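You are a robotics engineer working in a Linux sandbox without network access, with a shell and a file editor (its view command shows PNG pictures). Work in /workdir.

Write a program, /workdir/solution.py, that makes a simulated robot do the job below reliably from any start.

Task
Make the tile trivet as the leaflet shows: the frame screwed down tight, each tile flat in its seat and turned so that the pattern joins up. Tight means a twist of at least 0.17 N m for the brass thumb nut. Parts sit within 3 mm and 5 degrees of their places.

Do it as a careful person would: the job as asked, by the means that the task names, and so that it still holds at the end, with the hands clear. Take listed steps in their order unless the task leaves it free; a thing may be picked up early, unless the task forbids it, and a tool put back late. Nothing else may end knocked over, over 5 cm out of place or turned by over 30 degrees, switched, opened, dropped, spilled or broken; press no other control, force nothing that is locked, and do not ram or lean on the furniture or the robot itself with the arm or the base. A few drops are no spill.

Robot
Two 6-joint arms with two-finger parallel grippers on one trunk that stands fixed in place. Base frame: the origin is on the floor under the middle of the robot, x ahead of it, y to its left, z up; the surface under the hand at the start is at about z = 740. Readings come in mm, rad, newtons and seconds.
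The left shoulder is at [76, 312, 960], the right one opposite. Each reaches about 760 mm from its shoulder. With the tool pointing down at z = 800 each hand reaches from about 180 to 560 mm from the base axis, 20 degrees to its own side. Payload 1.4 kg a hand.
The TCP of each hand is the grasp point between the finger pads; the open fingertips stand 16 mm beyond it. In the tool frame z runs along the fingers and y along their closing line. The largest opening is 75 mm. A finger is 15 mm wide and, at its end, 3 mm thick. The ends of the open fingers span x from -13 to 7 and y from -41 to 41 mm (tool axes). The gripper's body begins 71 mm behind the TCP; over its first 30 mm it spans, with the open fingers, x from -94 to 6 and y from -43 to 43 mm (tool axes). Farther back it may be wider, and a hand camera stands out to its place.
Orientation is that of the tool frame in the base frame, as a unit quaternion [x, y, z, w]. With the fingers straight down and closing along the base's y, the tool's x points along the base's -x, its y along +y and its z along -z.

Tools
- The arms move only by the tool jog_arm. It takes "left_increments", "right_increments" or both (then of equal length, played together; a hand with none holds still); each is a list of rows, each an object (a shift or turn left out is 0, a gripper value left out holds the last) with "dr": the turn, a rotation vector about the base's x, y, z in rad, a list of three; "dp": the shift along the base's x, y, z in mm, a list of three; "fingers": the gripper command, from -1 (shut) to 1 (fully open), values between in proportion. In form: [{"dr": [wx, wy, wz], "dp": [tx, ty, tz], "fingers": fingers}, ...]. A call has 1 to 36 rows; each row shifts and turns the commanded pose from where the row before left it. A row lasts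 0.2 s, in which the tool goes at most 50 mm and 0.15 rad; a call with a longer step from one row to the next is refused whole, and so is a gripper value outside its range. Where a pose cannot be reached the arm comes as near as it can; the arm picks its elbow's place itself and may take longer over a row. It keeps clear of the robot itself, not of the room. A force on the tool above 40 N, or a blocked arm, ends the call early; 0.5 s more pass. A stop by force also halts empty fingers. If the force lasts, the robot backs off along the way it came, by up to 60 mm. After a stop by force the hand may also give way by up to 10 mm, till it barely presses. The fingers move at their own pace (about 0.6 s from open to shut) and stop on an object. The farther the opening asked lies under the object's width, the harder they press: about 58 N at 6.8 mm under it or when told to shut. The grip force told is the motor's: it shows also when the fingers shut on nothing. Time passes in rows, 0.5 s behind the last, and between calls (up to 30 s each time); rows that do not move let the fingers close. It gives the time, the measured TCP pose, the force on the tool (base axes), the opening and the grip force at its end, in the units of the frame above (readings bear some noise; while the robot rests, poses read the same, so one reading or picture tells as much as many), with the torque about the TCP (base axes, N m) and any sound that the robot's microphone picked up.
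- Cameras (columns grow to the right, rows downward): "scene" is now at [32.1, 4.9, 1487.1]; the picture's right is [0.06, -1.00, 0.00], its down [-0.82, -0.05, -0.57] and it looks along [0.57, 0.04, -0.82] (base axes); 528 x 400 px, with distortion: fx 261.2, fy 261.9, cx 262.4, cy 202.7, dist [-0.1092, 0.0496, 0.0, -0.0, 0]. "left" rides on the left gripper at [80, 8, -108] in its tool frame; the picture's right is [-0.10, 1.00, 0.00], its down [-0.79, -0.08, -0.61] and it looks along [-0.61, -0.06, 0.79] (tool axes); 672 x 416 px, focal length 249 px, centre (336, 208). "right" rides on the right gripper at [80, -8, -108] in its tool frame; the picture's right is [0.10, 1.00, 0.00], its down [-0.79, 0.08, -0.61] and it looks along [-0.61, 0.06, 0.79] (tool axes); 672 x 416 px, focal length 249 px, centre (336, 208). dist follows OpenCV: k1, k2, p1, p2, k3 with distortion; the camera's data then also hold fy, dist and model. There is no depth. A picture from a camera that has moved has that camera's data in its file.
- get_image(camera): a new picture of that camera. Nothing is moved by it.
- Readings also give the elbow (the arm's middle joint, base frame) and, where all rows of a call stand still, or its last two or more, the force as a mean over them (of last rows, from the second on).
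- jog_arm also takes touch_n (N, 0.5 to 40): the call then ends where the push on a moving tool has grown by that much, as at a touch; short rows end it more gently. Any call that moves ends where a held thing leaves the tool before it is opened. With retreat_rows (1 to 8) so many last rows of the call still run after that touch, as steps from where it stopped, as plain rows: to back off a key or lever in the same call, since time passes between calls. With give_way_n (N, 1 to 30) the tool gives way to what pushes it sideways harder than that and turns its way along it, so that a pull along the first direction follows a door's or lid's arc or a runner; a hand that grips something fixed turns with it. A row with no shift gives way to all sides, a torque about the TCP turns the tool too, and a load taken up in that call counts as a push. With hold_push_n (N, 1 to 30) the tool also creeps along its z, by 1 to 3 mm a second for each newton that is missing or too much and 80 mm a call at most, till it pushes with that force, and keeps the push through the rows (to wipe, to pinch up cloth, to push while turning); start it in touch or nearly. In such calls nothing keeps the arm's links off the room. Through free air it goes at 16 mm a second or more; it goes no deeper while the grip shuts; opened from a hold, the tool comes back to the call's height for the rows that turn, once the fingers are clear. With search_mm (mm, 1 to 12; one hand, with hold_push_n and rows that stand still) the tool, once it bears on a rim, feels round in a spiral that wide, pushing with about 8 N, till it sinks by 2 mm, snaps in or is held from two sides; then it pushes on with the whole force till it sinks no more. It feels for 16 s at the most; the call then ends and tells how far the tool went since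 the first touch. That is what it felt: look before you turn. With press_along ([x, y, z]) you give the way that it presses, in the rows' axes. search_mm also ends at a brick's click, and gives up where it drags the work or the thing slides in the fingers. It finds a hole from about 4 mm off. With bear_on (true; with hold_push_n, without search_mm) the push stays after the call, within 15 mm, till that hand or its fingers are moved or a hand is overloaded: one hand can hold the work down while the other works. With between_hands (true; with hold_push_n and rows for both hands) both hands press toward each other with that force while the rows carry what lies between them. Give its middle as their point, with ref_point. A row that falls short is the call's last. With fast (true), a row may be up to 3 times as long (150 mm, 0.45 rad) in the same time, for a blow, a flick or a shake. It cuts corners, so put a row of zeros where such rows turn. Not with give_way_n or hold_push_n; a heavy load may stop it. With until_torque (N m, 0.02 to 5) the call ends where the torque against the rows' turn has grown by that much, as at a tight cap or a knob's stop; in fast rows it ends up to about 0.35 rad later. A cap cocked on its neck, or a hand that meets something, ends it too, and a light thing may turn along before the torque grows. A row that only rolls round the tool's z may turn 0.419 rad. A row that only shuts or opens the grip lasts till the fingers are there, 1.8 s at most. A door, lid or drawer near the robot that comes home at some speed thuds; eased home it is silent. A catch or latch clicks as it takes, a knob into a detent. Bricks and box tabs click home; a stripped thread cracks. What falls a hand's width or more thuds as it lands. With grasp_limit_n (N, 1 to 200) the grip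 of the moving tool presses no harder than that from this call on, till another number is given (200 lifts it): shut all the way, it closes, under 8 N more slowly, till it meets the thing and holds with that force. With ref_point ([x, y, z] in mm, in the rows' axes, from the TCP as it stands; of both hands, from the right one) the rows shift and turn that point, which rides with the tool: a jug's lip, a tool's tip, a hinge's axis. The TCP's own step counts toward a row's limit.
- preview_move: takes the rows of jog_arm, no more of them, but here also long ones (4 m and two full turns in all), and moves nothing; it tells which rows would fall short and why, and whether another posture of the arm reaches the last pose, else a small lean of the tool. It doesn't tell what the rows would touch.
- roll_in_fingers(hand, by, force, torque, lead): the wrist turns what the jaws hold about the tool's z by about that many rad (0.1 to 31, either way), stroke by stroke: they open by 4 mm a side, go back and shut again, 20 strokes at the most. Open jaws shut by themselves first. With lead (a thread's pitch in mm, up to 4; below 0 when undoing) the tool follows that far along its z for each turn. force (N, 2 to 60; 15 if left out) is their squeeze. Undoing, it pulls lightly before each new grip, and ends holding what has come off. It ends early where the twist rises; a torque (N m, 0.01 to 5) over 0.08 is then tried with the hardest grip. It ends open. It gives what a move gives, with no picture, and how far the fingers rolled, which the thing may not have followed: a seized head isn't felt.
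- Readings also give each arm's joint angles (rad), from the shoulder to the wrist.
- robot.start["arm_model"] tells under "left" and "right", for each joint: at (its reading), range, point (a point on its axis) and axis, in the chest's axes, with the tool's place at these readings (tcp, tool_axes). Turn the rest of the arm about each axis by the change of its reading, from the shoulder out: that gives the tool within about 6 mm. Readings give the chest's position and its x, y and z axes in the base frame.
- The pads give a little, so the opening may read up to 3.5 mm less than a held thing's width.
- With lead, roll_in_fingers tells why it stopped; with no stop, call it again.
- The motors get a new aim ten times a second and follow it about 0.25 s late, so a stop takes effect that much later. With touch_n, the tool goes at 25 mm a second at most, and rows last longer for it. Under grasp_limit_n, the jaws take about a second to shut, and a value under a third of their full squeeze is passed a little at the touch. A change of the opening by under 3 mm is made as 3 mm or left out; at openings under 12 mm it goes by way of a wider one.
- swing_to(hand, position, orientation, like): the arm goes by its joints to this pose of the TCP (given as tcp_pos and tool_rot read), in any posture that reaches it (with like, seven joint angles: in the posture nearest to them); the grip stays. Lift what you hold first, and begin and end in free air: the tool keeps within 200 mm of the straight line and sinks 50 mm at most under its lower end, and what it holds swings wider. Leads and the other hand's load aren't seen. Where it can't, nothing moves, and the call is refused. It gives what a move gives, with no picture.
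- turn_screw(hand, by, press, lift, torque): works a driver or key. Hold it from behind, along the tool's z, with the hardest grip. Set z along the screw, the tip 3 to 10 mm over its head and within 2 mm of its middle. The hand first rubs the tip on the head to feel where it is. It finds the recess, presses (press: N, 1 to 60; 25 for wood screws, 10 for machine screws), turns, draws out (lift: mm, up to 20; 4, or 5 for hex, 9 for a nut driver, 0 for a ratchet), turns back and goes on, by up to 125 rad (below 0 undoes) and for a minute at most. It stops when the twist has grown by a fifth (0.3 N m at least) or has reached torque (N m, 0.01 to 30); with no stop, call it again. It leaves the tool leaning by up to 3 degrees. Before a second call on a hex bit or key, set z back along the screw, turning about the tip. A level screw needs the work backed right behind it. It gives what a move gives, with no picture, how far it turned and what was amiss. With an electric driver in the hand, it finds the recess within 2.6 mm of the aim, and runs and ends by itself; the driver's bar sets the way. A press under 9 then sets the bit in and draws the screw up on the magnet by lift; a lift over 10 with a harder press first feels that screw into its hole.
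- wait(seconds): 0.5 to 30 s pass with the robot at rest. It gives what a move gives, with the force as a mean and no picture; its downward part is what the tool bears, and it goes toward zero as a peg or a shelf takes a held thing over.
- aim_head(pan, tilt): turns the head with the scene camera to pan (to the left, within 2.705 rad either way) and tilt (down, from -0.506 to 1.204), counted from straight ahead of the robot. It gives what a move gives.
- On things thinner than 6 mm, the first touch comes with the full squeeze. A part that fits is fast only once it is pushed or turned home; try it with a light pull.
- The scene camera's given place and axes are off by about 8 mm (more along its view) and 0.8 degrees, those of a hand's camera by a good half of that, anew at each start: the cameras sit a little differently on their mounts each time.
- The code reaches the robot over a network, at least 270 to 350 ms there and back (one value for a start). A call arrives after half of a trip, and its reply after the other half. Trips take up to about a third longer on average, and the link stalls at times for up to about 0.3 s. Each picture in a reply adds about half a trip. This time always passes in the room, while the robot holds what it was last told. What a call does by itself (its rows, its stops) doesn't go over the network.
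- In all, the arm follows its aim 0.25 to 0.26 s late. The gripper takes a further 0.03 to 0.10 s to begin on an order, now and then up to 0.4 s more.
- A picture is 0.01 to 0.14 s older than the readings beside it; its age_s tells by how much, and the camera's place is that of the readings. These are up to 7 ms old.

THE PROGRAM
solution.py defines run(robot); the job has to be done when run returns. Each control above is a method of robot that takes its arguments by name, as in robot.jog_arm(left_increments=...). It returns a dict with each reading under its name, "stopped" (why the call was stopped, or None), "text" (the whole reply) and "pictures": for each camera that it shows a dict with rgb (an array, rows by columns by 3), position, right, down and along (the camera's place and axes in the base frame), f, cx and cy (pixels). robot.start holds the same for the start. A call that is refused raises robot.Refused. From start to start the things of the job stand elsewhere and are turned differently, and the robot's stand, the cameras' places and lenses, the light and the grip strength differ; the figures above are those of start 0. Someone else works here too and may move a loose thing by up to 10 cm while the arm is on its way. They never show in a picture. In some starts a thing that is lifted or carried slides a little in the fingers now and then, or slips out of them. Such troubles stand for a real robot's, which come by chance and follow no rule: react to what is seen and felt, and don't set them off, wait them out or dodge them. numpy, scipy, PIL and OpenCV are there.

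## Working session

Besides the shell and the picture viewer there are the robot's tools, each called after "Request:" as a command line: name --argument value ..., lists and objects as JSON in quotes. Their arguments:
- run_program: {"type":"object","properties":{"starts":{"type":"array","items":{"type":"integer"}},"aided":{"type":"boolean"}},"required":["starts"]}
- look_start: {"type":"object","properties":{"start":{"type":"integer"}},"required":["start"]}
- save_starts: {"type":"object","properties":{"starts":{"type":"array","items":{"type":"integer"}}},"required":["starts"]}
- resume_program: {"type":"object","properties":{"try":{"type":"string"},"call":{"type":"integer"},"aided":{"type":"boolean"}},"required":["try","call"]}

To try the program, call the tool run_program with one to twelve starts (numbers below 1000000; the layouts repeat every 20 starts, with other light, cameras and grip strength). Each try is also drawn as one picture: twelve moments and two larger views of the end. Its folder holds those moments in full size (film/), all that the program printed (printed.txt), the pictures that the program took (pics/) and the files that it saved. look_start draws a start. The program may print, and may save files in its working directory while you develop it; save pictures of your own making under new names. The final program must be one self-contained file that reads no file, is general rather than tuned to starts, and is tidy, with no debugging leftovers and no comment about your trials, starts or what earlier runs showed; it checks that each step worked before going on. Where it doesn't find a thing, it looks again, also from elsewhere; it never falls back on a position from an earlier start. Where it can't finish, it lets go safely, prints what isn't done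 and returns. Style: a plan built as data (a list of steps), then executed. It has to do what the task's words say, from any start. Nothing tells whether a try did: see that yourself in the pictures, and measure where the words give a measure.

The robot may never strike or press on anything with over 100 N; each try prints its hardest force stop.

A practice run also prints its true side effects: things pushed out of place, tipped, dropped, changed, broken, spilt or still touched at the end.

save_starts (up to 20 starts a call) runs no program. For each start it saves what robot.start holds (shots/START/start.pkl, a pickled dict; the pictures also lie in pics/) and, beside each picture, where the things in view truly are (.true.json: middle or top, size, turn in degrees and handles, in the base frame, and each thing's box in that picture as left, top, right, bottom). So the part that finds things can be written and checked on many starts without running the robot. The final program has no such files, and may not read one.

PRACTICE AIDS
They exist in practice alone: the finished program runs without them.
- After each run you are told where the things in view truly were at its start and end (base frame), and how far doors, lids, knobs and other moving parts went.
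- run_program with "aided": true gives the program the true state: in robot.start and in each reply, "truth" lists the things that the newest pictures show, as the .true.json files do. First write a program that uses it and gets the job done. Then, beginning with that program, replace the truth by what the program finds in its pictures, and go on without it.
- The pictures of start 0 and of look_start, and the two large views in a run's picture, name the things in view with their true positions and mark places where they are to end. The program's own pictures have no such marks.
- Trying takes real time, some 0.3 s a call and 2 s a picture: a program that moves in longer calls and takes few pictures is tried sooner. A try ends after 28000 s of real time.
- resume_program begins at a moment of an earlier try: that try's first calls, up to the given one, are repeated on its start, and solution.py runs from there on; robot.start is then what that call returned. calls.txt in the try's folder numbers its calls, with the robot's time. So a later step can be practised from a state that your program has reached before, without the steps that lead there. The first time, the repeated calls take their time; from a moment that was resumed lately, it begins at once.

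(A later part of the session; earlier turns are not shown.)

```bash
cd /workdir && grep -h TROUBLE runs/032_start4[13-9]/log.txt runs/032_start5[0-2]/log.txt -H | sed 's/runs.032_start//; s/.log.txt//' | cut -c1-170; awk '/INSERT right rail/{f=1} f{print; if(++k>150) exit}' runs/032_start47/log.txt | grep -v ' miss ' | cut -c1-150 | head -110
```

```text
41:  62   140 TROUBLE fetch what lies behind the base : the edge tile has been moved 
41: 604  1130 TROUBLE put on the far right nut : the fingers missed the thumb nut 
43: 168   313 TROUBLE put on the right rail : the right arm was stopped in row 7 (right hand): the held thing left the tool; the commanded pose is now the measured one 
43:1033  2180 TROUBLE tighten the near right nut : the right arm was stopped in row 6 (right hand): the held thing left the tool; the commanded pose is now the measured o
43:1302  2715 TROUBLE lay the far right tile : the left arm was stopped in row 11 (left hand): the held thing left the tool; the commanded pose is now the measured one 
46: 120   214 TROUBLE put on the left rail : the right arm was stopped in row 7 (right hand): the held thing left the tool; the commanded pose is now the measured one 
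46: 191   324 TROUBLE put on the left rail : the dark rail does not go in 
46: 321   552 TROUBLE put on the right rail : the right rail does not sit in its seat 
46: 546  1056 TROUBLE tighten the far left nut : the left arm was stopped in row 7 (left hand): the held thing left the tool; the commanded pose is now the measured one 
46: 922  1881 TROUBLE put on the near right nut : the thumb nut has been moved 
46:1135  2356 TROUBLE lay the left tile : the left arm was stopped in row 7 (left hand): the held thing left the tool; the commanded pose is now the measured one 
46:1197  2462 TROUBLE lay the right tile : the fingers missed the edge tile 
46:1215  2514 TROUBLE lay the right tile : the edge tile has been moved 
46:1223  2536 TROUBLE lay the right tile : the edge tile is not where it was 
46:1223  2536 TROUBLE lay the right tile : row 11 steps farther than a row can; nothing moved Traceback (most recent call last):
46:1236  2579 TROUBLE lay the right tile : the edge tile has been moved 
47:  51   122 TROUBLE fetch what lies behind the base : no hand can take the corner tile 
47:  61   159 TROUBLE fetch what lies behind the base : no hand can take the corner tile 
47: 324   570 TROUBLE put on the right rail : the dark rail does not go in 
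47: 427   735 TROUBLE put on the right rail : the dark rail does not go in 
47: 520   892 TROUBLE put on the right rail : the dark rail does not go in 
47: 601  1032 TROUBLE put on the right rail : the dark rail does not go in 
49: 271   482 TROUBLE tighten the far left nut : row 1 steps farther than a row can; nothing moved Traceback (most recent call last):
49: 271   482 TROUBLE tighten the far left nut : row 1 steps farther than a row can; nothing moved Traceback (most recent call last):
49:1060  2218 TROUBLE lay the left tile : the fingers missed the edge tile 
49:1080  2267 TROUBLE lay the left tile : the fingers missed the edge tile 
51:  50   118 TROUBLE put on the far rail : the right arm was stopped in row 14 (right hand): the held thing left the tool; the commanded pose is now the measured one 
51: 862  1900 TROUBLE put on the near right nut : the fingers missed the thumb nut 
51: 886  1965 TROUBLE put on the near right nut : the fingers missed the thumb nut 
51:1073  2300 TROUBLE put on the near right nut : the thumb nut does not go in 
51:1524  3233 TROUBLE lay the near right tile : the left arm was stopped in row 7 (left hand): the held thing left the tool; the commanded pose is now the measured one 
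52: 735  1434 TROUBLE put on the near left nut : the fingers missed the thumb nut 
52:1298  2594 TROUBLE lay the near tile : the fingers missed the edge tile 
52:1380  2751 TROUBLE lay the far right tile : the fingers missed the corner tile 
52:1502  3010 TROUBLE lay the near right tile : the fingers missed the corner tile 
 264   479 INSERT right rail drop 0.0 slant 0.0
 266   484   at [-2.4 1.6 22.6 | -0.9 -0.1 0.1] hold [-25.8 -0.3 19.0] 1.16
 268   486   at [1.6 1.4 17.7 | -1.8 -0.4 0.1] hold [-25.7 -0.0 20.4] 1.17
 270   488   at [0.2 0.5 17.1 | -1.8 0.2 0.2] hold [-25.6 0.1 20.8] 1.17
 272   490   at [-1.0 -0.1 12.2 | -1.6 0.4 0.2] hold [-25.7 -0.0 20.2] 1.17
 273   490   at [-1.1 -0.1 12.7 | -1.3 0.4 0.2] hold [-25.7 -0.1 19.7] 1.17
 275   492   at [0.6 0.3 9.5 | -1.4 -0.1 0.2] hold [-25.7 0.0 20.0] 1.17
 277   494   at [0.5 0.1 8.1 | -1.2 -1.7 0.2] hold [-25.9 -0.1 19.0] 1.17
 277   494   shove [-0.5 -0.5]
 279   498   at [0.4 0.2 8.5 | -0.1 -1.3 0.2] hold [-25.9 -0.0 18.9] 1.16
 279   498   wiggle
 282   504   at [0.6 0.2 8.1 | -1.7 -1.9 -0.1] hold [-26.1 -0.1 19.0] 1.16
 282   504   shove [-0.6 -0.6]
 284   507   at [0.3 -0.1 7.7 | 1.4 -1.5 0.4] hold [-26.0 -0.1 18.3] 1.16
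 284   507   wiggle
 287   514   at [0.1 -0.9 9.0 | 1.0 -1.9 -0.1] hold [-26.0 -0.6 16.6] 1.16
 287   514   not in
 289   516   at [0.3 -0.6 17.7 | 1.5 -3.3 0.2] hold [-26.3 -0.4 16.8] 1.17
 291   518   at [-1.4 -0.8 6.3 | 1.3 1.2 0.0] hold [-25.9 -0.3 17.3] 1.06
 293   520   at [0.4 0.0 8.3 | -1.7 -0.8 0.1] hold [-26.1 0.1 18.5] 1.06
 295   523   at [-1.6 -0.6 5.0 | -2.1 1.1 0.0] hold [-25.7 -0.3 17.3] 1.06
 295   523   shove [1.6 0.2]
 297   526   at [-1.6 -0.2 3.1 | -2.0 1.7 0.3] hold [-25.3 -0.0 18.1] 1.08
 297   526   wiggle
 300   532   at [-1.6 -0.1 2.7 | -1.8 1.9 0.3] hold [-25.3 0.1 18.6] 1.08
 300   532   shove [ 1.6 -0.3]
 302   535   at [-0.2 0.3 2.4 | 0.6 -0.9 0.3] hold [-26.1 0.2 19.2] 1.12
 302   535   wiggle
 305   541   at [-0.3 0.4 2.7 | -0.0 -0.5 -0.2] hold [-26.0 0.1 19.0] 1.12
 305   541   not in
 307   543   at [0.3 0.3 11.3 | 0.4 -2.1 -0.3] hold [-26.3 -0.0 18.2] 1.12
 309   546   at [-1.1 0.2 6.6 | 0.7 -0.1 -0.1] hold [-26.3 0.0 18.3] 1.04
 311   547   at [0.2 0.0 6.3 | 0.8 0.4 0.1] hold [-26.1 0.1 18.5] 1.04
 313   550   at [-0.8 -0.3 5.6 | 0.4 1.1 0.0] hold [-25.9 -0.1 18.1] 1.04
 313   550   shove [ 0.8 -0.1]
 315   552   at [-0.0 -0.3 5.2 | 0.3 1.0 0.0] hold [-25.9 -0.1 17.8] 1.04
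 315   552   wiggle
 318   559   at [0.3 0.0 3.8 | -0.9 -0.2 -0.2] hold [-26.1 0.1 18.7] 1.04
 318   559   shove [-0.3 -0.4]
 320   562   at [-1.2 -0.7 3.8 | 1.6 -0.4 0.6] hold [-26.0 -0.0 17.8] 1.1
 320   562   wiggle
 323   568   at [-1.3 0.0 3.3 | 1.3 0.3 -0.0] hold [-25.8 -0.1 17.9] 1.09
 323   568   not in
 324   570 TROUBLE put on the right rail : the dark rail does not go in 
 329   578 ASIDE dark rail [ 291.2 -176.3  758.8]
 336   598   board moved [-0.0 0.5 -0.0 | -0.0 0.0 -0.0] 0.92
 336   598   found middle tile 0.57 [426.9 111.6 754. ] 60 
 336   598   found edge tile 0.64 [570.4  89.7 754. ] 150 
 336   598   found edge tile 0.64 [516.6 201.4 754. ] -90 
 336   598   found edge tile 0.62 [312.4 238.1 746. ] -180 
 336   598   found edge tile 0.59 [684.1 157.5 754. ] 60 
 336   598   found corner tile 0.68 [324.5 123.2 746. ] -90 
 336   598   found corner tile 0.62 [434.8 205.4 754. ] -75 
 336   598   found corner tile 0.61 [462.8 345.  754. ] -90 
 336   598   found corner tile 0.53 [700.1 255.2 754. ] -120 
 336   598   found dark rail 0.58 [ 297.  -147.4  745.5] 72 
 336   598   found thumb nut 0.68 [ 262.  -389.1  748. ] 0 
 336   598   found thumb nut 0.66 [ 564.5 -476.7  756. ] 0 
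 336   598   found thumb nut 0.64 [ 322.5 -348.8  748. ] 0 
 336   598   found thumb nut 0.58 [ 660.2 -422.8  756. ] 0 
 336   598 TAKE dark rail right lean22 side0 az72 tip[-30.1   0.   -2.9] final cost3.5
 338   613   with right lean22 side0 az72 tip[-30.1   0.   -2.9] final cost3.5 [298.7 -151.0 743.8 | -0.3 0.5 72.4] true dark f [319.0, -139.0, 745.0]
 340   616   tip off [-1.4 2.3 1.6 | -0.1 -0.0 0.2]
 342   619   tip off [-2.6 1.5 -0.3 | -0.2 0.2 0.2]
 344   621   tip off [1.4 -1.7 0.2 | 0.2 -0.1 -0.6]
 345   623   closed 23.1 51.9
 347   625   held anew 0.94 None [-0.3 0.2 0.1 | -0.2 0.1 0.1]
 347   625   hold off [-1.3 0.2 0.8 | -0.5 0.3 -0.5] 23.1
 347   625 INSERT right rail drop 0.0 slant 0.0
 349   631   at [-2.2 2.0 22.3 | -0.6 0.5 0.4] hold [-24.2 0.1 25.6] 1.53
 351   633   at [-1.3 -0.8 15.3 | -1.5 0.3 -0.2] hold [-24.4 0.1 25.4] 1.53
 353   635   at [-0.4 -0.4 18.0 | -1.3 0.1 -0.1] hold [-24.3 0.1 25.5] 1.53
 355   637   at [1.4 0.2 18.5 | -1.0 -0.3 -0.1] hold [-24.4 0.1 25.5] 1.53
 357   639   at [-1.4 -0.4 10.6 | -1.5 0.5 -0.1] hold [-24.2 0.1 25.5] 1.53
 358   639   at [-1.4 -0.4 10.5 | -1.5 0.5 -0.1] hold [-24.2 0.2 25.6] 1.53
 360   642   at [0.3 -0.4 9.2 | -1.5 0.2 -0.2] hold [-24.3 0.2 25.6] 1.53
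 362   643   at [0.3 -0.5 9.2 | -1.7 0.1 -0.2] hold [-24.3 0.1 25.5] 1.53
 364   645   at [0.3 -0.4 9.1 | -1.5 0.1 -0.0] hold [-24.2 0.1 25.6] 1.53
 366   647   at [-1.8 -0.8 5.5 | -1.7 -0.5 -0.4] hold [-24.1 -0.2 23.6] 1.53
 366   647   shove [1.8 0.4]
 368   650   at [0.8 0.3 3.6 | -0.9 -1.4 -0.1] hold [-25.1 0.1 25.0] 1.5
 368   650   wiggle
 371   656   at [0.5 0.2 3.8 | -1.1 -1.4 -0.2] hold [-24.9 0.0 24.6] 1.5
 371   656   shove [-0.5 -0.6]
 373   659   at [0.6 -0.0 3.6 | -0.1 -1.4 -0.1] hold [-25.1 -0.0 24.4] 1.5
 373   659   wiggle
 376   666   at [0.1 -0.2 3.9 | -0.4 -1.3 -0.4] hold [-24.8 -0.1 23.8] 1.5
 376   666   not in
 378   668   at [0.4 -0.2 8.4 | -0.4 -2.2 -0.4] hold [-25.3 -0.2 23.5] 1.5
 380   670   at [-0.6 0.1 8.1 | 4.2 -0.0 -0.1] hold [-24.5 -0.4 22.7] 1.5
 382   672   at [-1.5 -0.9 6.1 | -0.1 0.0 -0.2] hold [-24.6 -0.3 23.0] 1.47
 384   674   at [0.2 -0.4 5.9 | 0.1 -0.4 -0.0] hold [-24.8 -0.2 23.7] 1.47
 386   676   at [0.2 -0.4 5.8 | 0.1 -0.4 0.0] hold [-24.9 -0.1 23.9] 1.47
 388   678   at [0.2 -0.3 7.6 | 0.2 -0.4 0.1] hold [-24.8 -0.1 24.0] 1.48
 390   680   at [-1.5 -0.7 5.8 | -0.1 -0.2 -0.2] hold [-24.6 -0.4 22.7] 1.48
 390   680   shove [1.5 0.3]
 392   683   at [-0.1 -0.3 5.1 | -0.6 -0.3 -0.0] hold [-24.8 -0.2 23.1] 1.43
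 392   683   wiggle
 395   689   at [0.3 0.2 4.4 | -0.5 -0.8 -0.2] hold [-25.2 -0.0 23.7] 1.43
 395   689   shove [-0.3 -0.6]
 397   692   at [0.6 0.1 3.4 | 0.5 -1.9 -0.1] hold [-25.6 -0.0 23.5] 1.45
 397   692   wiggle
 400   698   at [0.2 -0.0 3.5 | 0.3 -1.4 -0.4] hold [-25.2 -0.1 23.3] 1.45
 400   698   not in
 402   701   at [0.2 -0.0 11.6 | 0.2 -1.9 -0.3] hold [-25.4 -0.2 23.1] 1.45
 404   703   at [-2.1 -0.1 8.1 | 4.6 0.6 0.0] hold [-24.5 -0.5 21.7] 1.45
 406   705   at [-1.3 -1.6 6.6 | -0.6 0.0 -0.5] hold [-24.7 -0.6 21.2] 1.42
 408   707   at [-0.7 -0.7 5.8 | -0.3 0.1 0.1] hold [-24.6 -0.3 22.3] 1.42
 410   709   at [-0.6 -0.5 5.7 | 0.0 0.0 0.1] hold [-24.7 -0.3 22.3] 1.42
 412   711   at [-0.6 -0.5 5.8 | 0.2 0.0 0.1] hold [-24.7 -0.3 22.4] 1.42
```

```bash
cd /workdir && awk '$1>=412 && $1<=680' runs/032_start47/log.txt | grep -v ' miss \|found\|tip off' | cut -c1-150 | awk '$1>=600 || NR%3==0' | head -90; grep seated runs/032_start47/log.txt | head -8 | cut -c1-170; cat zz.py
```

```text
 416   715   at [-1.4 -0.6 5.6 | 0.1 0.1 -0.0] hold [-24.5 -0.4 21.6] 1.42
 418   718   wiggle
 423   727   at [0.4 -0.0 3.5 | 0.8 -1.0 0.1] hold [-25.4 -0.0 23.4] 1.4
 426   733   not in
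 439   762   board moved [0.1 0.5 0.0 | -0.0 0.0 -0.0] 0.92
 450   790   closed 23.5 52.0
 452   792 INSERT right rail drop 0.0 slant 0.0
 458   803   at [-1.4 -0.9 9.9 | -1.3 0.7 -0.1] hold [-40.0 -0.3 21.2] 1.23
 463   807   at [0.2 -0.4 7.9 | -1.0 0.5 0.0] hold [-40.0 -0.2 21.4] 1.23
 467   812   at [-1.1 -0.7 4.8 | -1.5 0.0 -0.1] hold [-39.2 -0.5 18.6] 1.24
 470   818   shove [2.  0.3]
 475   828   at [-1.4 -0.6 5.8 | -1.4 -0.1 -0.3] hold [-39.2 -0.6 16.9] 1.22
 479   832   at [0.0 -0.2 11.2 | 4.2 -1.1 -0.3] hold [-40.4 -0.5 17.4] 1.22
 483   837   shove [1.7 0.3]
 488   846   at [-1.9 -0.8 6.6 | 0.0 1.0 -0.1] hold [-39.0 -0.5 14.6] 1.15
 490   850   wiggle
 495   858   at [-0.5 -0.4 8.2 | -0.2 -0.6 0.0] hold [-40.2 -0.2 16.6] 1.12
 501   863   at [-0.6 -0.2 7.1 | 0.3 0.1 0.1] hold [-40.0 -0.0 17.6] 1.12
 507   869   at [-0.7 -0.2 6.6 | 0.4 0.3 0.1] hold [-39.9 0.0 17.9] 1.12
 511   874   at [-1.6 -0.4 3.8 | -0.1 2.6 -0.1] hold [-39.4 0.3 15.7] 1.01
 514   880   shove [1.6 0. ]
 519   889   at [-1.1 -0.6 4.6 | -1.1 1.0 -0.3] hold [-39.8 -0.0 15.5] 1.04
 525   900 ASIDE dark rail [ 329.  -235.5  756.6]
 534   938   with right lean22 side0 az102 tip[-45.1   0.   -2.9] final cost4.0 [317.0 -195.4 742.7 | -0.1 0.2 102.3] true dark f [341.0, -183.0, 745.
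 547   954   hold off [1.6 -0.3 0.7 | 0.0 1.6 0.5] 23.1
 551   963   at [-0.5 -0.4 16.1 | 0.1 0.1 0.1] hold [-35.2 -0.3 31.0] 1.65
 556   967   at [-1.1 -0.5 12.6 | -0.0 0.3 0.1] hold [-35.1 -0.4 30.5] 1.65
 560   972   shove [-0.3 -0.1]
 565   981   at [-0.7 -0.5 5.1 | 0.0 -1.1 -0.3] hold [-34.7 -0.6 28.5] 1.68
 567   984   wiggle
 572   992   at [0.7 0.2 11.6 | -0.3 -1.9 -0.2] hold [-36.1 -0.1 29.6] 1.63
 578   999   at [-3.3 -0.8 4.3 | 2.5 0.0 -0.3] hold [-34.4 -0.4 26.3] 1.63
 580  1002   wiggle
 585  1012   at [-2.7 -1.4 4.5 | -1.1 0.4 -0.6] hold [-34.8 -1.2 23.2] 1.56
 588  1018   not in
 594  1024   at [-0.1 -0.5 5.8 | -0.4 0.0 -0.0] hold [-35.7 -0.3 28.1] 1.56
 600  1029   at [-4.0 -0.7 3.2 | -0.2 1.9 -0.1] hold [-33.8 -0.5 25.5] 1.56
 600  1029   not in
 601  1032 TROUBLE put on the right rail : the dark rail does not go in 
 606  1039 ASIDE dark rail [ 289.9 -180.3  756.1]
 614  1060   board moved [0.4 0.5 0.0 | -0.0 0.0 0.0] 0.91
 614  1060 TAKE dark rail right lean34 side0 az72 tip[-28.5   0.   -2.9] final cost4.1
 616  1075   with right lean34 side0 az72 tip[-28.5   0.   -2.9] final cost4.1 [300.1 -141.0 743.2 | -0.4 0.3 72.2] true dark f [321.0, -129.0, 745.0]
 623  1085   closed 23.1 52.6
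 625  1088   held anew 0.93 None [-0.1 0.1 0.0 | -0.5 0.0 -0.1]
 625  1088   hold off [-0.0 0.1 0.6 | 0.0 0.9 -0.5] 23.1
 625  1088 INSERT right rail drop 0.0 slant 0.0
 627  1094   at [-2.8 2.2 23.2 | -0.1 0.5 0.8] hold [-19.4 -0.1 30.0] 1.84
 629  1096   at [-0.7 -0.7 15.5 | -0.5 0.3 0.1] hold [-19.2 -0.1 30.1] 1.84
 631  1098   at [0.3 0.5 17.3 | -0.5 -0.2 0.1] hold [-19.8 -0.0 30.2] 1.84
 633  1100   at [-0.5 -0.4 11.7 | -0.9 -0.3 -0.1] hold [-19.9 -0.4 29.2] 1.84
 634  1100   at [-0.5 -0.5 11.7 | -0.9 -0.3 -0.1] hold [-20.0 -0.4 29.2] 1.84
 636  1102   at [-0.5 -0.1 4.0 | -0.8 0.4 0.1] hold [-19.2 0.0 30.0] 1.84
 638  1104   at [0.3 -0.4 5.0 | -0.8 0.3 0.1] hold [-19.3 0.0 30.1] 1.84
 640  1106   at [1.0 -0.3 7.4 | -0.7 0.1 0.1] hold [-19.2 0.0 30.1] 1.84
 642  1108   weak held 0.55 210
 642  1108   at [-2.9 -1.1 2.3 | -0.9 0.9 -0.3] hold [-18.2 -0.3 27.5] 1.84
 642  1108   shove [2.9 0.7]
 644  1111   at [-1.5 -0.9 2.2 | -0.7 0.4 -0.4] hold [-18.7 -0.5 27.3] 1.84
 645  1111   at [-1.2 -0.8 2.0 | -0.7 0.4 -0.4] hold [-18.8 -0.4 27.6] 1.84
 647  1114   at [-1.3 -0.8 1.9 | -0.7 0.5 -0.3] hold [-18.7 -0.4 27.7] 1.84
 649  1116   at [-1.4 -0.8 2.2 | -0.8 0.4 -0.3] hold [-18.7 -0.4 27.4] 1.84
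 652  1122   at [-1.4 -0.7 2.1 | -0.7 0.4 -0.3] hold [-18.7 -0.4 27.4] 1.84
 658  1134   seated [0.7 -0.3 -0.6 | -0.0 -0.2 -0.0] height -0.3 0.9 true dark f [534.0, -166.0, 763.0] yaw1.0 tilt0
 658  1134 CHECKPOINT 658 put on the right rail
 658  1134 TAKE thumb nut right lean48 side0 az-15 tip[ 0.   0.  -2.5] final cost5.1
 660  1141   with right lean48 side0 az-15 tip[ 0.   0.  -2.5] final cost5.1 [669.5 -431.7 754.7 | 0.0 0.0 -0.0] true brass  [595.0, -461.0, 756.0] ya
 673  1157   closed 22.8 51.7
 675  1159   held anew 0.82 None [0.1 -0.1 -0.7 | -0.0 -0.0 0.0]
 675  1159   hold off [0.5 -0.1 -0.2 | -0.5 1.5 0.1] 22.8
 675  1159 INSERT far left nut drop 0 slant 0.0
 677  1165   at [-3.2 3.5 11.0 | 0.2 0.6 0.2] hold [4.6 0.0 14.1] 1.04
 679  1168   at [-1.3 0.0 9.3 | -0.0 0.1 -1.3] hold [4.6 -0.1 14.1] 1.04
 129   289   seated [-0.5 -0.2 -0.3 | 0.0 0.0 0.0] height -0.3 0.98 true light  [625.0, -76.0, 763.0] yaw90.0 tilt0
 171   352   seated [-0.9 0.3 -0.0 | -0.0 -0.3 -0.4] height 0.4 0.96 true light  [442.0, -76.0, 763.0] yaw90.0 tilt0
 255   463   seated [1.0 0.3 -0.3 | -0.1 -0.1 -0.1] height -0.2 0.93 true dark f [533.0, 17.0, 763.0] yaw1.0 tilt0
 658  1134   seated [0.7 -0.3 -0.6 | -0.0 -0.2 -0.0] height -0.3 0.9 true dark f [534.0, -166.0, 763.0] yaw1.0 tilt0
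 688  1178   seated [0.0 -0.4 5.5 | -0.1 0.1 -0.0] height 5.5 0.99 true light  [625.0, -73.0, 763.0] yaw90.0 tilt0
 691  1191   seated [0.6 -0.5 5.5 | -0.0 0.1 0.0] height 5.5 0.9 true light  [625.0, -73.0, 763.0] yaw90.0 tilt0
 693  1194   seated [0.4 -0.3 5.7 | -0.0 0.1 0.0] height 5.7 0.9 true light  [625.0, -73.0, 763.0] yaw90.0 tilt0
 701  1209   seated [0.5 -0.2 5.9 | -0.1 0.1 0.0] height 5.9 0.91 true light  [625.0, -73.0, 763.0] yaw90.0 tilt0
# zz.py what half size cols RUN:n,n RUN:n ...  : zooms from several runs in one picture
import os
exec(open('off.py').read())
what=sys.argv[1].split(','); half=float(sys.argv[2]); size=int(sys.argv[3]); cols=int(sys.argv[4]); ims=[]
for a in sys.argv[5:]:
    name,ns=a.split(':'); r=Run(name); ns=ns.split(',')
    for t in r.traces:
        if t['what'] in what and str(t['n']) in ns:
            v=r.view(t['n'],t); c=v.project(t['T'][:3,3]); h=half*249/t['T'][2,3]; k=size/2/h
            M=np.array([[k,0,size/2-k*c[0]],[0,k,size/2-k*c[1]]]); im=cv2.warpAffine(v.rgb,M,(size,size),flags=cv2.INTER_LANCZOS4)
            im=np.ascontiguousarray((255*(im.clip(0,255)/255)**.75)[...,::-1].astype(np.uint8))
            if os.environ.get('PTS') and t['px'] is not None:
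                for p,hh in zip(t['px'].astype(float),t['hits']): cv2.circle(im,tuple(int(x) for x in M@[*p,1]),1,(0,220,0) if hh else (0,0,255),-1)
            cv2.putText(im,f"{name.split('start')[1]}:{t['n']} {t['agree']:.2f}",(3,14),0,.5,(0,0,255),1); ims.append(im)
while len(ims)%cols: ims.append(ims[0]*0)
cv2.imwrite('v/o.png',np.vstack([np.hstack(ims[i:i+cols]) for i in range(0,len(ims),cols)]))
```

```bash
cd /workdir && awk '$1>=120 && $1<=345' runs/032_start46/log.txt | grep -v ' miss \|found' | cut -c1-150 | awk '!/ at \[/ || NR%2==0' | head -130
```

```text
 120   214 STOPPED stopped in row 7 (right hand): the held thing left the tool; the commanded pose is now the measured one
 120   214 TROUBLE put on the left rail : the right arm was stopped in row 7 (right hand): the held thing left the tool; the commanded pose is now the
 123   218 DROPPED dark rail [ 503.4 -297.   828.2]
 126   223   board moved [-0.0 -0.1 0.0 | 0.0 -0.0 0.0] 0.91
 126   223 TAKE dark rail right lean44 side0 az-12 tip[-42.1   0.   -2.9] final cost5.4
 128   237   with right lean44 side0 az-12 tip[-60.1   0.   -2.9] final cost6.1 [509.5 -319.5 757.7 | 0.6 0.1 167.9] true dark f [520.0, -298.0, 760.0
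 130   240   tip off [-0.7 -1.2 -0.3 | 1.2 -0.2 -0.3]
 132   243   tip off [-1.4 -0.4 -2.7 | -0.3 0.5 -0.3]
 134   245   tip off [1.2 0.5 -0.4 | -2.0 -0.4 -0.3]
 135   247   closed 23.3 49.5
 137   250   held anew 0.88 None [-0.3 -0.3 0.4 | 0.3 -0.0 0.5]
 137   250   hold off [0.7 -0.3 0.0 | -1.3 0.8 1.5] 23.3
 137   250 INSERT left rail drop 0.0 slant 0.0
 139   257   at [1.2 1.3 16.5 | -0.4 0.3 0.3] hold [-38.7 0.0 56.1] 1.05
 143   260   at [0.5 -0.1 15.5 | -0.7 0.6 -0.1] hold [-38.7 -0.0 56.2] 1.05
 147   264   at [0.5 -0.2 15.1 | -0.7 0.4 -0.0] hold [-38.9 0.0 56.2] 1.05
 147   264   shove [-0.5  0.2]
 149   267   at [1.1 0.8 15.1 | 0.5 -0.5 -0.3] hold [-38.7 0.2 55.9] 1.09
 149   267   wiggle
 152   273   at [2.3 0.8 15.3 | 0.2 -0.7 -0.3] hold [-38.9 0.1 56.1] 1.09
 152   273   shove [-2.3 -0.8]
 154   276   at [-1.0 -1.0 15.2 | 0.9 -0.6 -0.2] hold [-39.0 0.2 56.2] 1.14
 154   276   wiggle
 157   282   at [1.8 -1.8 16.2 | 0.6 -1.4 -0.5] hold [-39.0 0.1 56.3] 1.14
 157   282   not in
 159   285   at [1.7 -1.7 16.4 | 0.6 -1.4 -0.4] hold [-39.0 0.1 56.3] 1.14
 163   288   at [-0.9 0.4 16.0 | 0.9 -0.6 0.1] hold [-38.7 0.0 56.1] 1.14
 167   292   at [-0.1 -0.2 15.0 | 0.7 -0.5 0.0] hold [-38.6 0.1 56.4] 1.14
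 168   292   wiggle
 171   298   shove [-1.5 -0. ]
 173   302   wiggle
 176   308   not in
 180   312   at [-1.1 0.8 14.7 | 0.2 -0.4 0.1] hold [-38.5 0.1 56.4] 1.13
 184   315   at [0.9 0.7 17.2 | 0.3 -1.0 -0.0] hold [-38.7 0.2 56.4] 1.13
 188   319   at [-0.4 -0.8 15.0 | -0.6 -0.5 -0.0] hold [-38.4 0.2 56.4] 1.13
 188   319   shove [0.4 0.8]
 190   322   at [2.8 4.1 14.9 | 0.1 -0.4 -0.0] hold [-38.4 0.0 56.5] 1.08
 190   322   not in
 191   324 TROUBLE put on the left rail : the dark rail does not go in 
 196   331 ASIDE dark rail [330.4  -6.8 761.2]
 203   352   board moved [-0.0 -0.0 0.0 | 0.0 -0.0 -0.0] 0.91
 203   352 TAKE dark rail right lean44 side0 az0 tip[-42.1   0.   -2.9] final cost5.4
 205   366   with right lean44 side0 az-0 tip[-42.1   0.   -2.9] final cost5.4 [523.7 -219.1 757.7 | 0.0 0.3 -0.3] true dark f [533.0, -199.0, 760.0] 
 207   369   tip off [1.3 0.7 3.0 | 0.2 -0.2 -0.1]
 209   372   tip off [-0.3 0.2 -0.8 | 0.2 0.2 -0.1]
 211   374   tip off [0.1 -1.0 -0.0 | -1.2 -0.4 -0.7]
 212   376   closed 23.1 50.5
 214   378   held anew 0.91 None [-0.2 0.4 0.6 | 0.1 -0.0 0.1]
 214   378   hold off [-0.1 0.4 0.6 | -1.2 0.4 0.4] 23.1
 214   378 INSERT left rail drop 0.0 slant 0.0
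 216   386   at [-0.8 0.1 17.2 | -1.2 0.5 0.6] hold [-26.7 0.5 44.0] 0.95
 220   389   at [-0.3 0.0 15.5 | -0.6 0.3 -0.2] hold [-26.7 0.5 43.9] 0.95
 220   389   shove [ 0.3 -0. ]
 222   392   at [1.6 -0.7 10.6 | -0.1 0.0 -0.2] hold [-26.6 0.2 43.8] 0.98
 225   394   at [1.3 0.4 10.2 | 0.0 0.1 -0.1] hold [-26.7 0.4 43.7] 0.98
 229   398   at [1.4 0.4 10.2 | 0.1 0.1 -0.2] hold [-26.8 0.4 43.8] 0.98
 233   401   at [1.2 0.3 10.0 | 0.3 0.2 -0.2] hold [-26.7 0.3 43.7] 0.98
 237   405   at [1.8 -0.4 4.9 | 0.2 0.4 -0.4] hold [-26.6 0.1 43.8] 0.98
 237   405   shove [-1.8  0.8]
 239   408   at [3.3 -0.9 2.0 | -0.0 -0.8 -0.9] hold [-26.8 0.2 44.4] 1.02
 242   411   at [0.2 -1.2 0.2 | 0.2 -0.3 -0.7] hold [-24.8 -0.2 41.6] 1.02
 246   417   seated [0.4 -0.6 -0.9 | 0.3 0.1 -0.5] height -0.8 0.98 true dark f [532.0, 115.0, 763.0] yaw0.0 tilt0
 246   417 CHECKPOINT 246 put on the left rail
 246   417 TAKE dark rail right lean10 side0 az92 tip[-31.7   0.   -2.9] final cost3.3
 248   424   with right lean10 side0 az93 tip[-31.7   0.   -2.9] final cost3.3 [326.2 58.4 745.6 | -0.4 0.3 93.0] true dark f [336.0, 75.0, 745.0] yaw
 250   427   tip off [-1.2 0.8 0.4 | -0.4 -0.3 0.5]
 252   430   tip off [0.5 0.0 -0.4 | 0.2 0.0 0.2]
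 253   432   closed 23.4 50.5
 255   434   held anew 0.88 None [-0.1 0.1 1.0 | 0.1 0.1 -0.4]
 255   434   hold off [-0.2 0.1 0.8 | 0.1 0.3 -0.2] 23.4
 255   434 INSERT right rail drop 0.0 slant 0.0
 259   443   at [1.3 0.3 18.9 | 0.2 0.6 -0.2] hold [-25.7 0.1 19.8] 0.97
 263   447   at [-0.5 -0.6 9.0 | -1.7 0.5 0.0] hold [-25.7 0.0 19.5] 0.97
 266   450   at [0.2 0.3 8.3 | 0.5 -0.8 0.4] hold [-25.6 0.0 19.6] 1.07
 268   452   shove [ 0.  -0.4]
 270   455   wiggle
 274   461   at [1.1 0.4 2.8 | 0.1 -0.3 0.3] hold [-25.7 0.1 19.4] 1.02
 278   466   at [1.0 0.3 2.8 | -0.0 -0.4 0.3] hold [-25.7 0.0 19.3] 1.02
 287   484   seated [0.1 0.2 1.0 | 4.4 3.1 -0.3] height 6.0 0.92 true dark f [533.0, -66.0, 766.0] yaw0.0 tilt10
 287   484   pressing 0.9 [('right', 24, [0.55, 0.71, 1.64, 0.32, -0.05, 0.0])]
 287   484 RUB right 5
 291   493   tip off [2.0 -0.2 -0.8 | 0.1 -0.3 0.0]
 294   500   slid [-0.2 -3.5 -2.8 | -0.3 0.2 -0.9] [ 0. -0.] [-0.7, 0.9, 0.3]
 296   503   pressing 1.0 [('right', 24, [0.49, 0.91, 1.28, 0.47, -0.05, -0.0])]
 298   507   seated [0.8 -0.1 2.8 | 2.5 -0.7 0.2] height 4.0 0.9 true dark f [533.0, -67.0, 766.0] yaw0.0 tilt5
 298   507   pressing 1.0 [('right', 24, [0.55, 0.71, 1.64, 0.31, -0.05, 0.0])]
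 298   507 RUB right 7
 302   516   tip off [-0.3 -1.5 -1.0 | -0.3 0.3 -0.2]
 305   522   slid [0.5 -2.4 -0.7 | -0.2 -0.1 -1.2] [-0. -0.] [-0.4, -1.0, 1.1]
 307   526   pressing 1.0 [('right', 24, [0.49, 0.91, 1.28, 0.47, -0.05, -0.0])]
 309   530   seated [1.2 -0.1 2.7 | 1.9 -0.9 0.1] height 4.1 0.93 true dark f [533.0, -67.0, 766.0] yaw0.0 tilt4
 309   530   pressing 1.5 [('right', 33, [0.44, 1.0, 1.15, 0.36, -0.05, -0.01])]
 309   530 RUB right 9
 314   539   tip off [1.1 0.0 0.8 | 0.1 -0.2 -0.2]
 317   546   slid [4.9 -1.9 -0.8 | -0.3 -0.7 -1.3] [-0. -0.] [-0.1, 0.6, 1.1]
 319   549   pressing 1.0 [('right', 24, [0.49, 0.91, 1.28, 0.47, -0.05, -0.0])]
 321   552   seated [-0.8 -1.6 5.8 | 2.2 2.0 0.8] height 9.0 0.86 true dark f [534.0, -66.0, 766.0] yaw0.0 tilt14
 321   552 TROUBLE put on the right rail : the right rail does not sit in its seat 
 329   566   board moved [-0.0 0.0 0.0 | 0.0 -0.0 -0.0] 0.87
 329   566   pressing 2.1 [('right', 24, [0.49, 0.91, 1.28, 0.47, -0.05, -0.0])]
 331   582   seated [-0.9 -1.6 5.8 | 2.3 1.6 0.5] height 8.3 0.88 true dark f [534.0, -66.0, 766.0] yaw0.0 tilt14
 331   582   pressing 1.0 [('right', 24, [0.55, 0.7, 1.65, 0.32, -0.05, 0.0])]
 331   582 RUB right 5
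 336   592   tip off [-0.7 -0.8 -1.9 | 0.0 0.2 -0.0]
 339   599   slid [-6.7 -7.7 -6.6 | -1.6 1.4 -1.1] [ 0. -0.] [1.3, 0.2, -0.1]
 341   602   pressing 1.0 [('right', 24, [0.49, 0.91, 1.28, 0.47, -0.05, -0.0])]
 343   606   seated [0.9 0.6 -0.5 | -0.9 0.0 -0.4] height -0.4 0.99 true dark f [534.0, -66.0, 763.0] yaw0.0 tilt0
 343   606 CHECKPOINT 343 put on the right rail
 343   606 TAKE thumb nut right lean12 side0 az-30 tip[-4.4  0.  -2.5] to [330.   0.] cost6.7
 345   620   with right lean12 side0 az-30 tip[-4.4  0.  -2.5] to [330.   0.] cost6.7 [292.3 -423.4 744.6 | 0.0 -0.0 0.0] true brass  [305.0, -403.0, 
```

```bash
cd /workdir && cat src/d_models.py | head -90; cat ins.py; python3 ins.py '032*' rail 2>&1 | tail -5
```

```text
# ---------------------------------------------------------------- what the things look like (mm)

PLYWOOD, RIB, STEEL = (222, 200, 150), (200, 195, 190), (185, 185, 195)
PINE, WALNUT, BRASS, RUBBER = (215, 170, 110), (118, 74, 64), (140, 100, 25), (35, 32, 32)
WHITE, YELLOW, BLUE = (230, 230, 228), (225, 185, 35), (45, 70, 160)
GREEN, RED, CLAY = (65, 135, 80), (185, 65, 45), (135, 65, 40)

TABLE_Z, MAT_Z, BOARD_Z = 740.0, 748.0, 757.0
BOARD_HALF, PITCH, RIB_HEIGHT = 103.0, 53.2, 2.8
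STUD, STUD_HEIGHT = 91.0, 21.0
MAT_X, MAT_Y = (-121, 200), (-444, 444)  # from the base's middle, as are the two battens of the rack
BATTENS_X, BATTENS_Y, BATTEN_TOP = ((-55, -45), (45, 55)), (-354, -150), 755.0
WALL_Y = 585.0  # the wall at the table's left end, less some room
SIGNS = list(itertools.product((-1, 1), repeat=2))


def board_faces():
    """The base in its jig, with the origin in the middle of its top."""
    half, low = BOARD_HALF, MAT_Z - BOARD_Z
    faces = box((-half, half), (-half, half), (low, 0), PLYWOOD, side_shade=0.5)
    for s in (-1, 1):
        across, along = (s * PITCH / 2 - 0.9, s * PITCH / 2 + 0.9), (-71.5, 71.5)
        faces += box(across, along, (0, RIB_HEIGHT), RIB, side_shade=0.4)
        faces += box(along, across, (0, RIB_HEIGHT), RIB, side_shade=0.4)
        faces += box((-14, 14), (s * half, s * (half + 9.5)), (low, low + 6), PINE)
    for a, b in SIGNS:
        faces += lathe(a * STUD, b * STUD, [(2.9, 0), (2.9, STUD_HEIGHT - 1.5), (2.1, STUD_HEIGHT)], STEEL, 12, side_shade=0.8)
        faces += box((a * half, a * (half + 9.5)), (b * 46, b * 74), (low, low + 6), PINE)
    return faces


def rail_faces(colour, lap):
    faces = box((-78.35, 78.35), (-12, 12), (-5.1, 5.3), colour)
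    for s in (-1, 1):
        faces += box((s * 78.35, s * BOARD_HALF), (-12, 12), lap, colour)
        faces.append(Face(circle(s * STUD, 0, lap[1] + 0.05, 3.6), np.array([0, 0, 1.0]), np.float32(colour) * 0.3))
    return faces


def nut_faces():
    faces = lathe(0, 0, [(11.75, -3), (11.75, 7.2), (11, 8)], BRASS, 24, side_shade=1)
    faces += lathe(0, 0, [(7.4, -8), (7.4, -3)], BRASS, side_shade=1)
    return faces + [Face(circle(0, 0, -8.05, 3.1), np.array([0, 0, -1.0]), np.float32(RUBBER))]


def tile_glaze(name, per_mm=8):
    """A tile's pattern as a bitmap, and where that lies. Outward is +x, for a corner tile +x +y."""
    image = np.zeros((52 * per_mm, 52 * per_mm, 3), np.uint8)

    def fill(outline, colour, drawn_round):
        points = [np.int32(np.rint(((outline[:, :2] + 26) * per_mm - 0.5) * 16))]
        cv2.fillPoly(image, points, colour, cv2.LINE_AA, 4)
        if drawn_round:
            cv2.polylines(image, points, True, (90, 80, 60), 1, cv2.LINE_AA, 4)

    def disc(centre, radius, colour, drawn_round=False):
        fill(circle(*centre, 0, radius, 180), colour, drawn_round)

    def leaf(centre, angle, first, last, width, colour):
        t = np.linspace(0, 1, 40)
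        half = np.c_[first + (last - first) * t, width * np.sin(np.pi * t), 0 * t]
        fill(apply(shift(*centre) @ turn(z=angle), np.r_[half, half[::-1] * [1, -1, 1]]), colour, True)

    if name == "middle tile":
        image[:] = WHITE
        disc((0, 0), 24.6, GREEN)
        for quarter in np.arange(4) * np.pi / 2:
            leaf((0, 0), quarter, 3.5, 22.1, 4.2, WHITE)
            leaf((0, 0), quarter + np.pi / 4, 5, 17.7, 2.55, WHITE)
        disc((0, 0), 4.5, YELLOW)
    else:
        hub = (-52, -52 if name == "corner tile" else 0)
        image[:] = BLUE
        for radius, colour in ((74.9, WHITE), (71.3, YELLOW), (32.7, WHITE)):
            disc(hub, radius, colour, radius < 74)
        if name == "edge tile":
            leaf((0, 0), 0, -18.8, 17.1, 8.2, WHITE)
            disc((8.5, 0), 3.9, RED)
        else:
            leaf(hub, np.pi / 4, 36.7, 73.1, 12, BLUE)
            leaf(hub, np.pi / 4, 78.2, 107.2, 5.8, WHITE)
    return image, shift(0.5 / per_mm - 26, 0.5 / per_mm - 26, 6) @ np.diag([1 / per_mm, 1 / per_mm, 1, 1])


def tile_faces(name):
    cut = 1.5 if name == "middle tile" else 0
    corners = {(a * x, b * y, z) for a, b in SIGNS for x, y in ((25, 25 - cut), (25 - cut, 25)) for z in (-5.55, 6)}
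    return hull_faces(sorted(corners), CLAY, texture=tile_glaze(name))

# ins.py RUN word : one line per insertion
import sys,glob,re
for d in sorted(glob.glob(f'runs/{sys.argv[1]}_start*'),key=lambda d:int(d.split('start')[1])):
    L=open(d+'/log.txt').read().split('\n'); cur=None
    for l in L:
        if ' with ' in l: w=' '.join(l.split()[3:5])
        if 'INSERT' in l: cur=[d.split('start')[1],l.split()[0],' '.join(l.split()[3:-4]),w]; ev=''; n=0; ag=[]; q=0
        elif cur:
            if '  at [' in l: n+=1; q=l.split()[-1]
            if 'wiggle' in l: ev+='w'
            if 'not in' in l and 'TROUBLE' not in l: ev+='N'
            if 'RUB' in l: ev+='R'
            if 'held free' in l: ev+='f'
            if 'TROUBLE' in l or 'CHECKPOINT' in l:
                if sys.argv[2] in cur[2] and (len(sys.argv)<4 or 'N' in ev or 'TROUBLE' in l): print(*cur,'q2',q,'looks',n,re.sub('f{3,}','F',ev),'OK' if 'CHECK' in l else 'FAIL')
                cur=None
52 196 right rail right lean22 q2 1.05 looks 12  OK
56 54 far rail left lean44 q2 0.86 looks 7  OK
56 85 near rail right lean22 q2 1.16 looks 6  OK
56 134 left rail left lean10 q2 1.19 looks 14 w OK
56 187 right rail right lean22 q2 1.2 looks 15 w OK
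```

```bash
cd /workdir && python3 ins.py '032*' rail | awk '{print}' | grep -v "looks [0-9]  OK" ; python3 ins.py '032*' nut x; python3 ins.py '032*' tile x
```

```text
41 142 near rail right lean10 q2 1.38 looks 7 R OK
41 182 left rail right lean22 q2 1.0 looks 31 wwwN OK
41 265 right rail right lean10 q2 1.44 looks 24 wwwNw OK
42 82 near rail right lean10 q2 1.2 looks 10  OK
42 119 left rail right lean44 q2 1.01 looks 44 wwNwwR OK
42 246 right rail right lean10 q2 1.02 looks 34 ww OK
43 109 left rail right lean34 q2 1.2 looks 13 R OK
43 193 right rail right lean22 q2 1.54 looks 11  OK
45 141 left rail right lean22 q2 0.96 looks 27 wwN OK
45 218 right rail right lean10 q2 1.15 looks 29 wwNwwN OK
46 119 left rail right lean44 q2 0 looks 0  FAIL
46 137 left rail right lean44 q2 1.08 looks 25 wwNwwNN FAIL
46 214 left rail right lean44 q2 1.02 looks 15  OK
46 255 right rail right lean10 q2 1.02 looks 13 wRRR FAIL
47 182 left rail right lean22 q2 1.03 looks 33 wwN OK
47 264 right rail right lean10 q2 1.09 looks 27 wwNwwNwwN FAIL
47 347 right rail right lean22 q2 1.4 looks 37 wwNwwNwwN FAIL
47 452 right rail right lean10 q2 1.04 looks 31 wwNwwNwwN FAIL
47 547 right rail right lean22 q2 1.56 looks 25 wwNwwNN FAIL
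47 625 right rail right lean34 q2 1.84 looks 14  OK
48 55 far rail right lean44 q2 0.99 looks 8 w OK
48 122 left rail right lean44 q2 0.87 looks 11 w OK
48 160 right rail right lean10 q2 1.03 looks 16  OK
49 149 left rail right lean22 q2 0.92 looks 11  OK
49 197 right rail right lean10 q2 1.34 looks 17 ww OK
50 112 left rail right lean34 q2 1.13 looks 23 N OK
50 170 right rail right lean10 q2 1.24 looks 16 wR OK
51 49 far rail right lean44 q2 0 looks 0  FAIL
51 155 left rail right lean34 q2 1.01 looks 15  OK
51 199 right rail right lean10 q2 1.29 looks 13 wR OK
52 119 left rail left lean44 q2 2.22 looks 22 wR OK
52 196 right rail right lean22 q2 1.05 looks 12  OK
56 134 left rail left lean10 q2 1.19 looks 14 w OK
56 187 right rail right lean22 q2 1.2 looks 15 w OK
43 234 far left nut right lean48 q2 1.02 looks 40 NwN OK
51 912 near right nut right lean48 q2 2.58 looks 80 NfNNNffN FAIL
52 950 near right nut right lean44 q2 1.91 looks 33 N OK
47 1492 left tile left lean46 q2 0.93 looks 15 N OK
51 1523 near right tile left lean33 q2 0 looks 0  FAIL
```

```bash
cd /workdir && awk '$1>=30 && $1<=100' runs/032_start47/log.txt | grep -v ' miss \| cal ' | cut -c1-190 | head -90
```

```text
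  38    73 calibration [-27.6   8.2   1.9 -28.1  -5.3  65.3   1.6 -14.7 -33.8  -8.7   0.5] [0.2 0.0 0.1 | -0.0 -0.1 0.1]
  38    73 CHECKPOINT 38 calibrate the right hand
  40    78   board moved [-0.0 0.0 0.0 | 0.0 0.0 -0.0] 0.9
  40    78   found middle tile 0.58 [426.9 111.6 754. ] 60 
  40    78   found edge tile 0.64 [570.4  89.7 754. ] 150 
  40    78   found edge tile 0.64 [516.6 201.4 754. ] -90 
  40    78   found edge tile 0.61 [312.4 238.1 746. ] -180 
  40    78   found edge tile 0.59 [684.1 157.5 754. ] 60 
  40    78   found corner tile 0.62 [434.8 205.4 754. ] -75 
  40    78   found corner tile 0.61 [462.8 345.  754. ] -90 
  40    78   found corner tile 0.59 [688.1  13.9 754. ] -75 
  40    78   found corner tile 0.53 [700.1 255.2 754. ] -120 
  40    78   found light rail 0.65 [ 506.6 -258.3  760.5] 0 
  40    78   found light rail 0.53 [ 503.6 -369.   760.5] 0 
  40    78   found dark rail 0.67 [ 503.6 -422.8  760.5] 0 
  40    78   found dark rail 0.66 [ 506.6 -312.2  760.5] 0 
  40    78   found thumb nut 0.68 [ 262.  -389.1  748. ] 0 
  40    78   found thumb nut 0.67 [ 564.5 -476.7  756. ] 0 
  40    78   found thumb nut 0.65 [ 322.5 -348.8  748. ] 0 
  40    78   found thumb nut 0.59 [ 660.2 -422.8  756. ] 0 
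  40    78   pressing 9.4 [('left', 46, [-0.47, 1.29, 0.9, 0.2, 0.06, 1.52])]
  42    98   pressing 7.8 [('left', 46, [-0.46, 1.29, 0.89, 0.2, 0.06, 1.52])]
  42    98 DRAG corner tile [689.4 15.9 751.9 | -0.1 0.1 -71.6] [-52.  30.   0.] true corner [702.0, 36.0, 754.0] yaw-71.0 tilt0
  45   105   tip off [-0.3 -1.2 -0.0 | 0.2 -0.2 -0.1]
  46   109   slid [-55.1 28.5 -0.3 | 0.1 0.4 0.0] [-52.  30.] [-1.5, 1.3, 1.3]
  49   113   dragged to [634.9 45.4 751.7 | -0.2 0.2 -71.6] true corner [645.0, 65.0, 754.0] yaw-70.0 tilt0
  49   113 TAKE corner tile left lean46 side0 az18 tip[ -0.  -10.   -1.5] to [330. 120.] cost15.7
  51   122 TROUBLE fetch what lies behind the base : no hand can take the corner tile 
  59   138   board moved [-0.0 -0.0 -0.0 | -0.0 0.0 -0.0] 0.92
  59   138   found middle tile 0.58 [426.9 111.6 754. ] 60 
  59   138   found edge tile 0.64 [570.4  89.7 754. ] 150 
  59   138   found edge tile 0.64 [516.6 201.4 754. ] -90 
  59   138   found edge tile 0.62 [312.4 238.1 746. ] -180 
  59   138   found edge tile 0.59 [684.1 157.5 754. ] 60 
  59   138   found corner tile 0.62 [434.8 205.4 754. ] -75 
  59   138   found corner tile 0.61 [462.8 345.  754. ] -90 
  59   138   found corner tile 0.6 [632.3  43.8 754. ] -75 
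  59   138   found corner tile 0.53 [700.1 255.2 754. ] -120 
  59   138   found light rail 0.65 [ 506.6 -258.3  760.5] 0 
  59   138   found light rail 0.52 [ 503.6 -369.   760.5] 0 
  59   138   found dark rail 0.67 [ 503.6 -422.8  760.5] 0 
  59   138   found dark rail 0.66 [ 506.6 -312.2  760.5] 0 
  59   138   found thumb nut 0.68 [ 262.  -389.1  748. ] 0 
  59   138   found thumb nut 0.66 [ 564.5 -476.7  756. ] 0 
  59   138   found thumb nut 0.65 [ 322.5 -348.8  748. ] 0 
  59   138   found thumb nut 0.57 [ 660.2 -422.8  756. ] 0 
  59   138 TAKE corner tile left lean46 side0 az15 tip[ 0.   0.  -1.5] to [330. 120.] cost11.5
  61   159 TROUBLE fetch what lies behind the base : no hand can take the corner tile 
  69   175   board moved [-0.0 0.1 -0.0 | -0.0 0.0 -0.0] 0.92
  69   175   found middle tile 0.57 [426.9 111.6 754. ] 60 
  69   175   found edge tile 0.64 [570.4  89.7 754. ] 150 
  69   175   found edge tile 0.64 [516.6 201.4 754. ] -90 
  69   175   found edge tile 0.61 [312.4 238.1 746. ] -180 
  69   175   found edge tile 0.59 [684.1 157.5 754. ] 60 
  69   175   found corner tile 0.62 [434.8 205.4 754. ] -75 
  69   175   found corner tile 0.61 [462.8 345.  754. ] -90 
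  69   175   found corner tile 0.6 [632.3  43.8 754. ] -75 
  69   175   found corner tile 0.53 [700.1 255.2 754. ] -120 
  69   175   found light rail 0.64 [ 506.6 -258.3  760.5] 0 
  69   175   found light rail 0.52 [ 503.6 -369.   760.5] 0 
  69   175   found dark rail 0.67 [ 503.6 -422.8  760.5] 0 
  69   175   found dark rail 0.66 [ 506.6 -312.2  760.5] 0 
  69   175   found thumb nut 0.68 [ 262.  -389.1  748. ] 0 
  69   175   found thumb nut 0.67 [ 564.5 -476.7  756. ] 0 
  69   175   found thumb nut 0.64 [ 322.5 -348.8  748. ] 0 
  69   175   found thumb nut 0.58 [ 660.2 -422.8  756. ] 0 
  69   175 TAKE corner tile left lean46 side0 az15 tip[ 0.   0.  -1.5] to [330. 120.] cost11.5
  71   197   with left lean46 side0 az18 tip[ -0.  -10.   -1.5] to [330. 120.] cost15.0 [637.1 46.9 753.6 | 0.2 -0.1 -71.6] true corner [645.0, 65.0, 754.0] yaw-70.0 tilt0
  73   200   tip off [-3.5 5.7 -7.4 | 0.2 1.4 1.3]
  75   202   tip off [-0.1 3.0 10.6 | 0.9 0.6 0.5]
  77   205   tip off [2.7 -1.1 3.8 | -0.4 -1.0 -0.7]
  80   208   tip off [-0.0 -2.0 1.1 | -1.7 0.1 0.1]
  83   212   tip off [0.1 1.2 0.1 | -1.5 0.5 -0.5]
  84   214   closed 49.0 51.7
  86   216   held anew 0.68 None [-0.4 0.3 -0.2 | 0.5 -0.4 -0.6]
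  86   216   hold off [-0.2 0.3 -0.6 | -0.8 -1.4 -0.0] 49.0
  93   235 CHECKPOINT 93 fetch what lies behind the base
  93   235 TAKE light rail right lean34 side0 az0 tip[-28.5   0.   -2.9] final cost8.7
  96   246   with right lean34 side0 az-2 tip[-28.5   0.   -2.9] final cost8.7 [511.1 -263.6 757.9 | -0.2 0.2 -1.6] true dark f [533.0, -299.0, 760.0] yaw0.0 tilt0
  98   248   tip off [1.0 2.1 1.6 | 0.1 -0.1 0.5]
 100   251   tip off [-1.9 0.8 -2.6 | -0.2 0.3 0.4]
```

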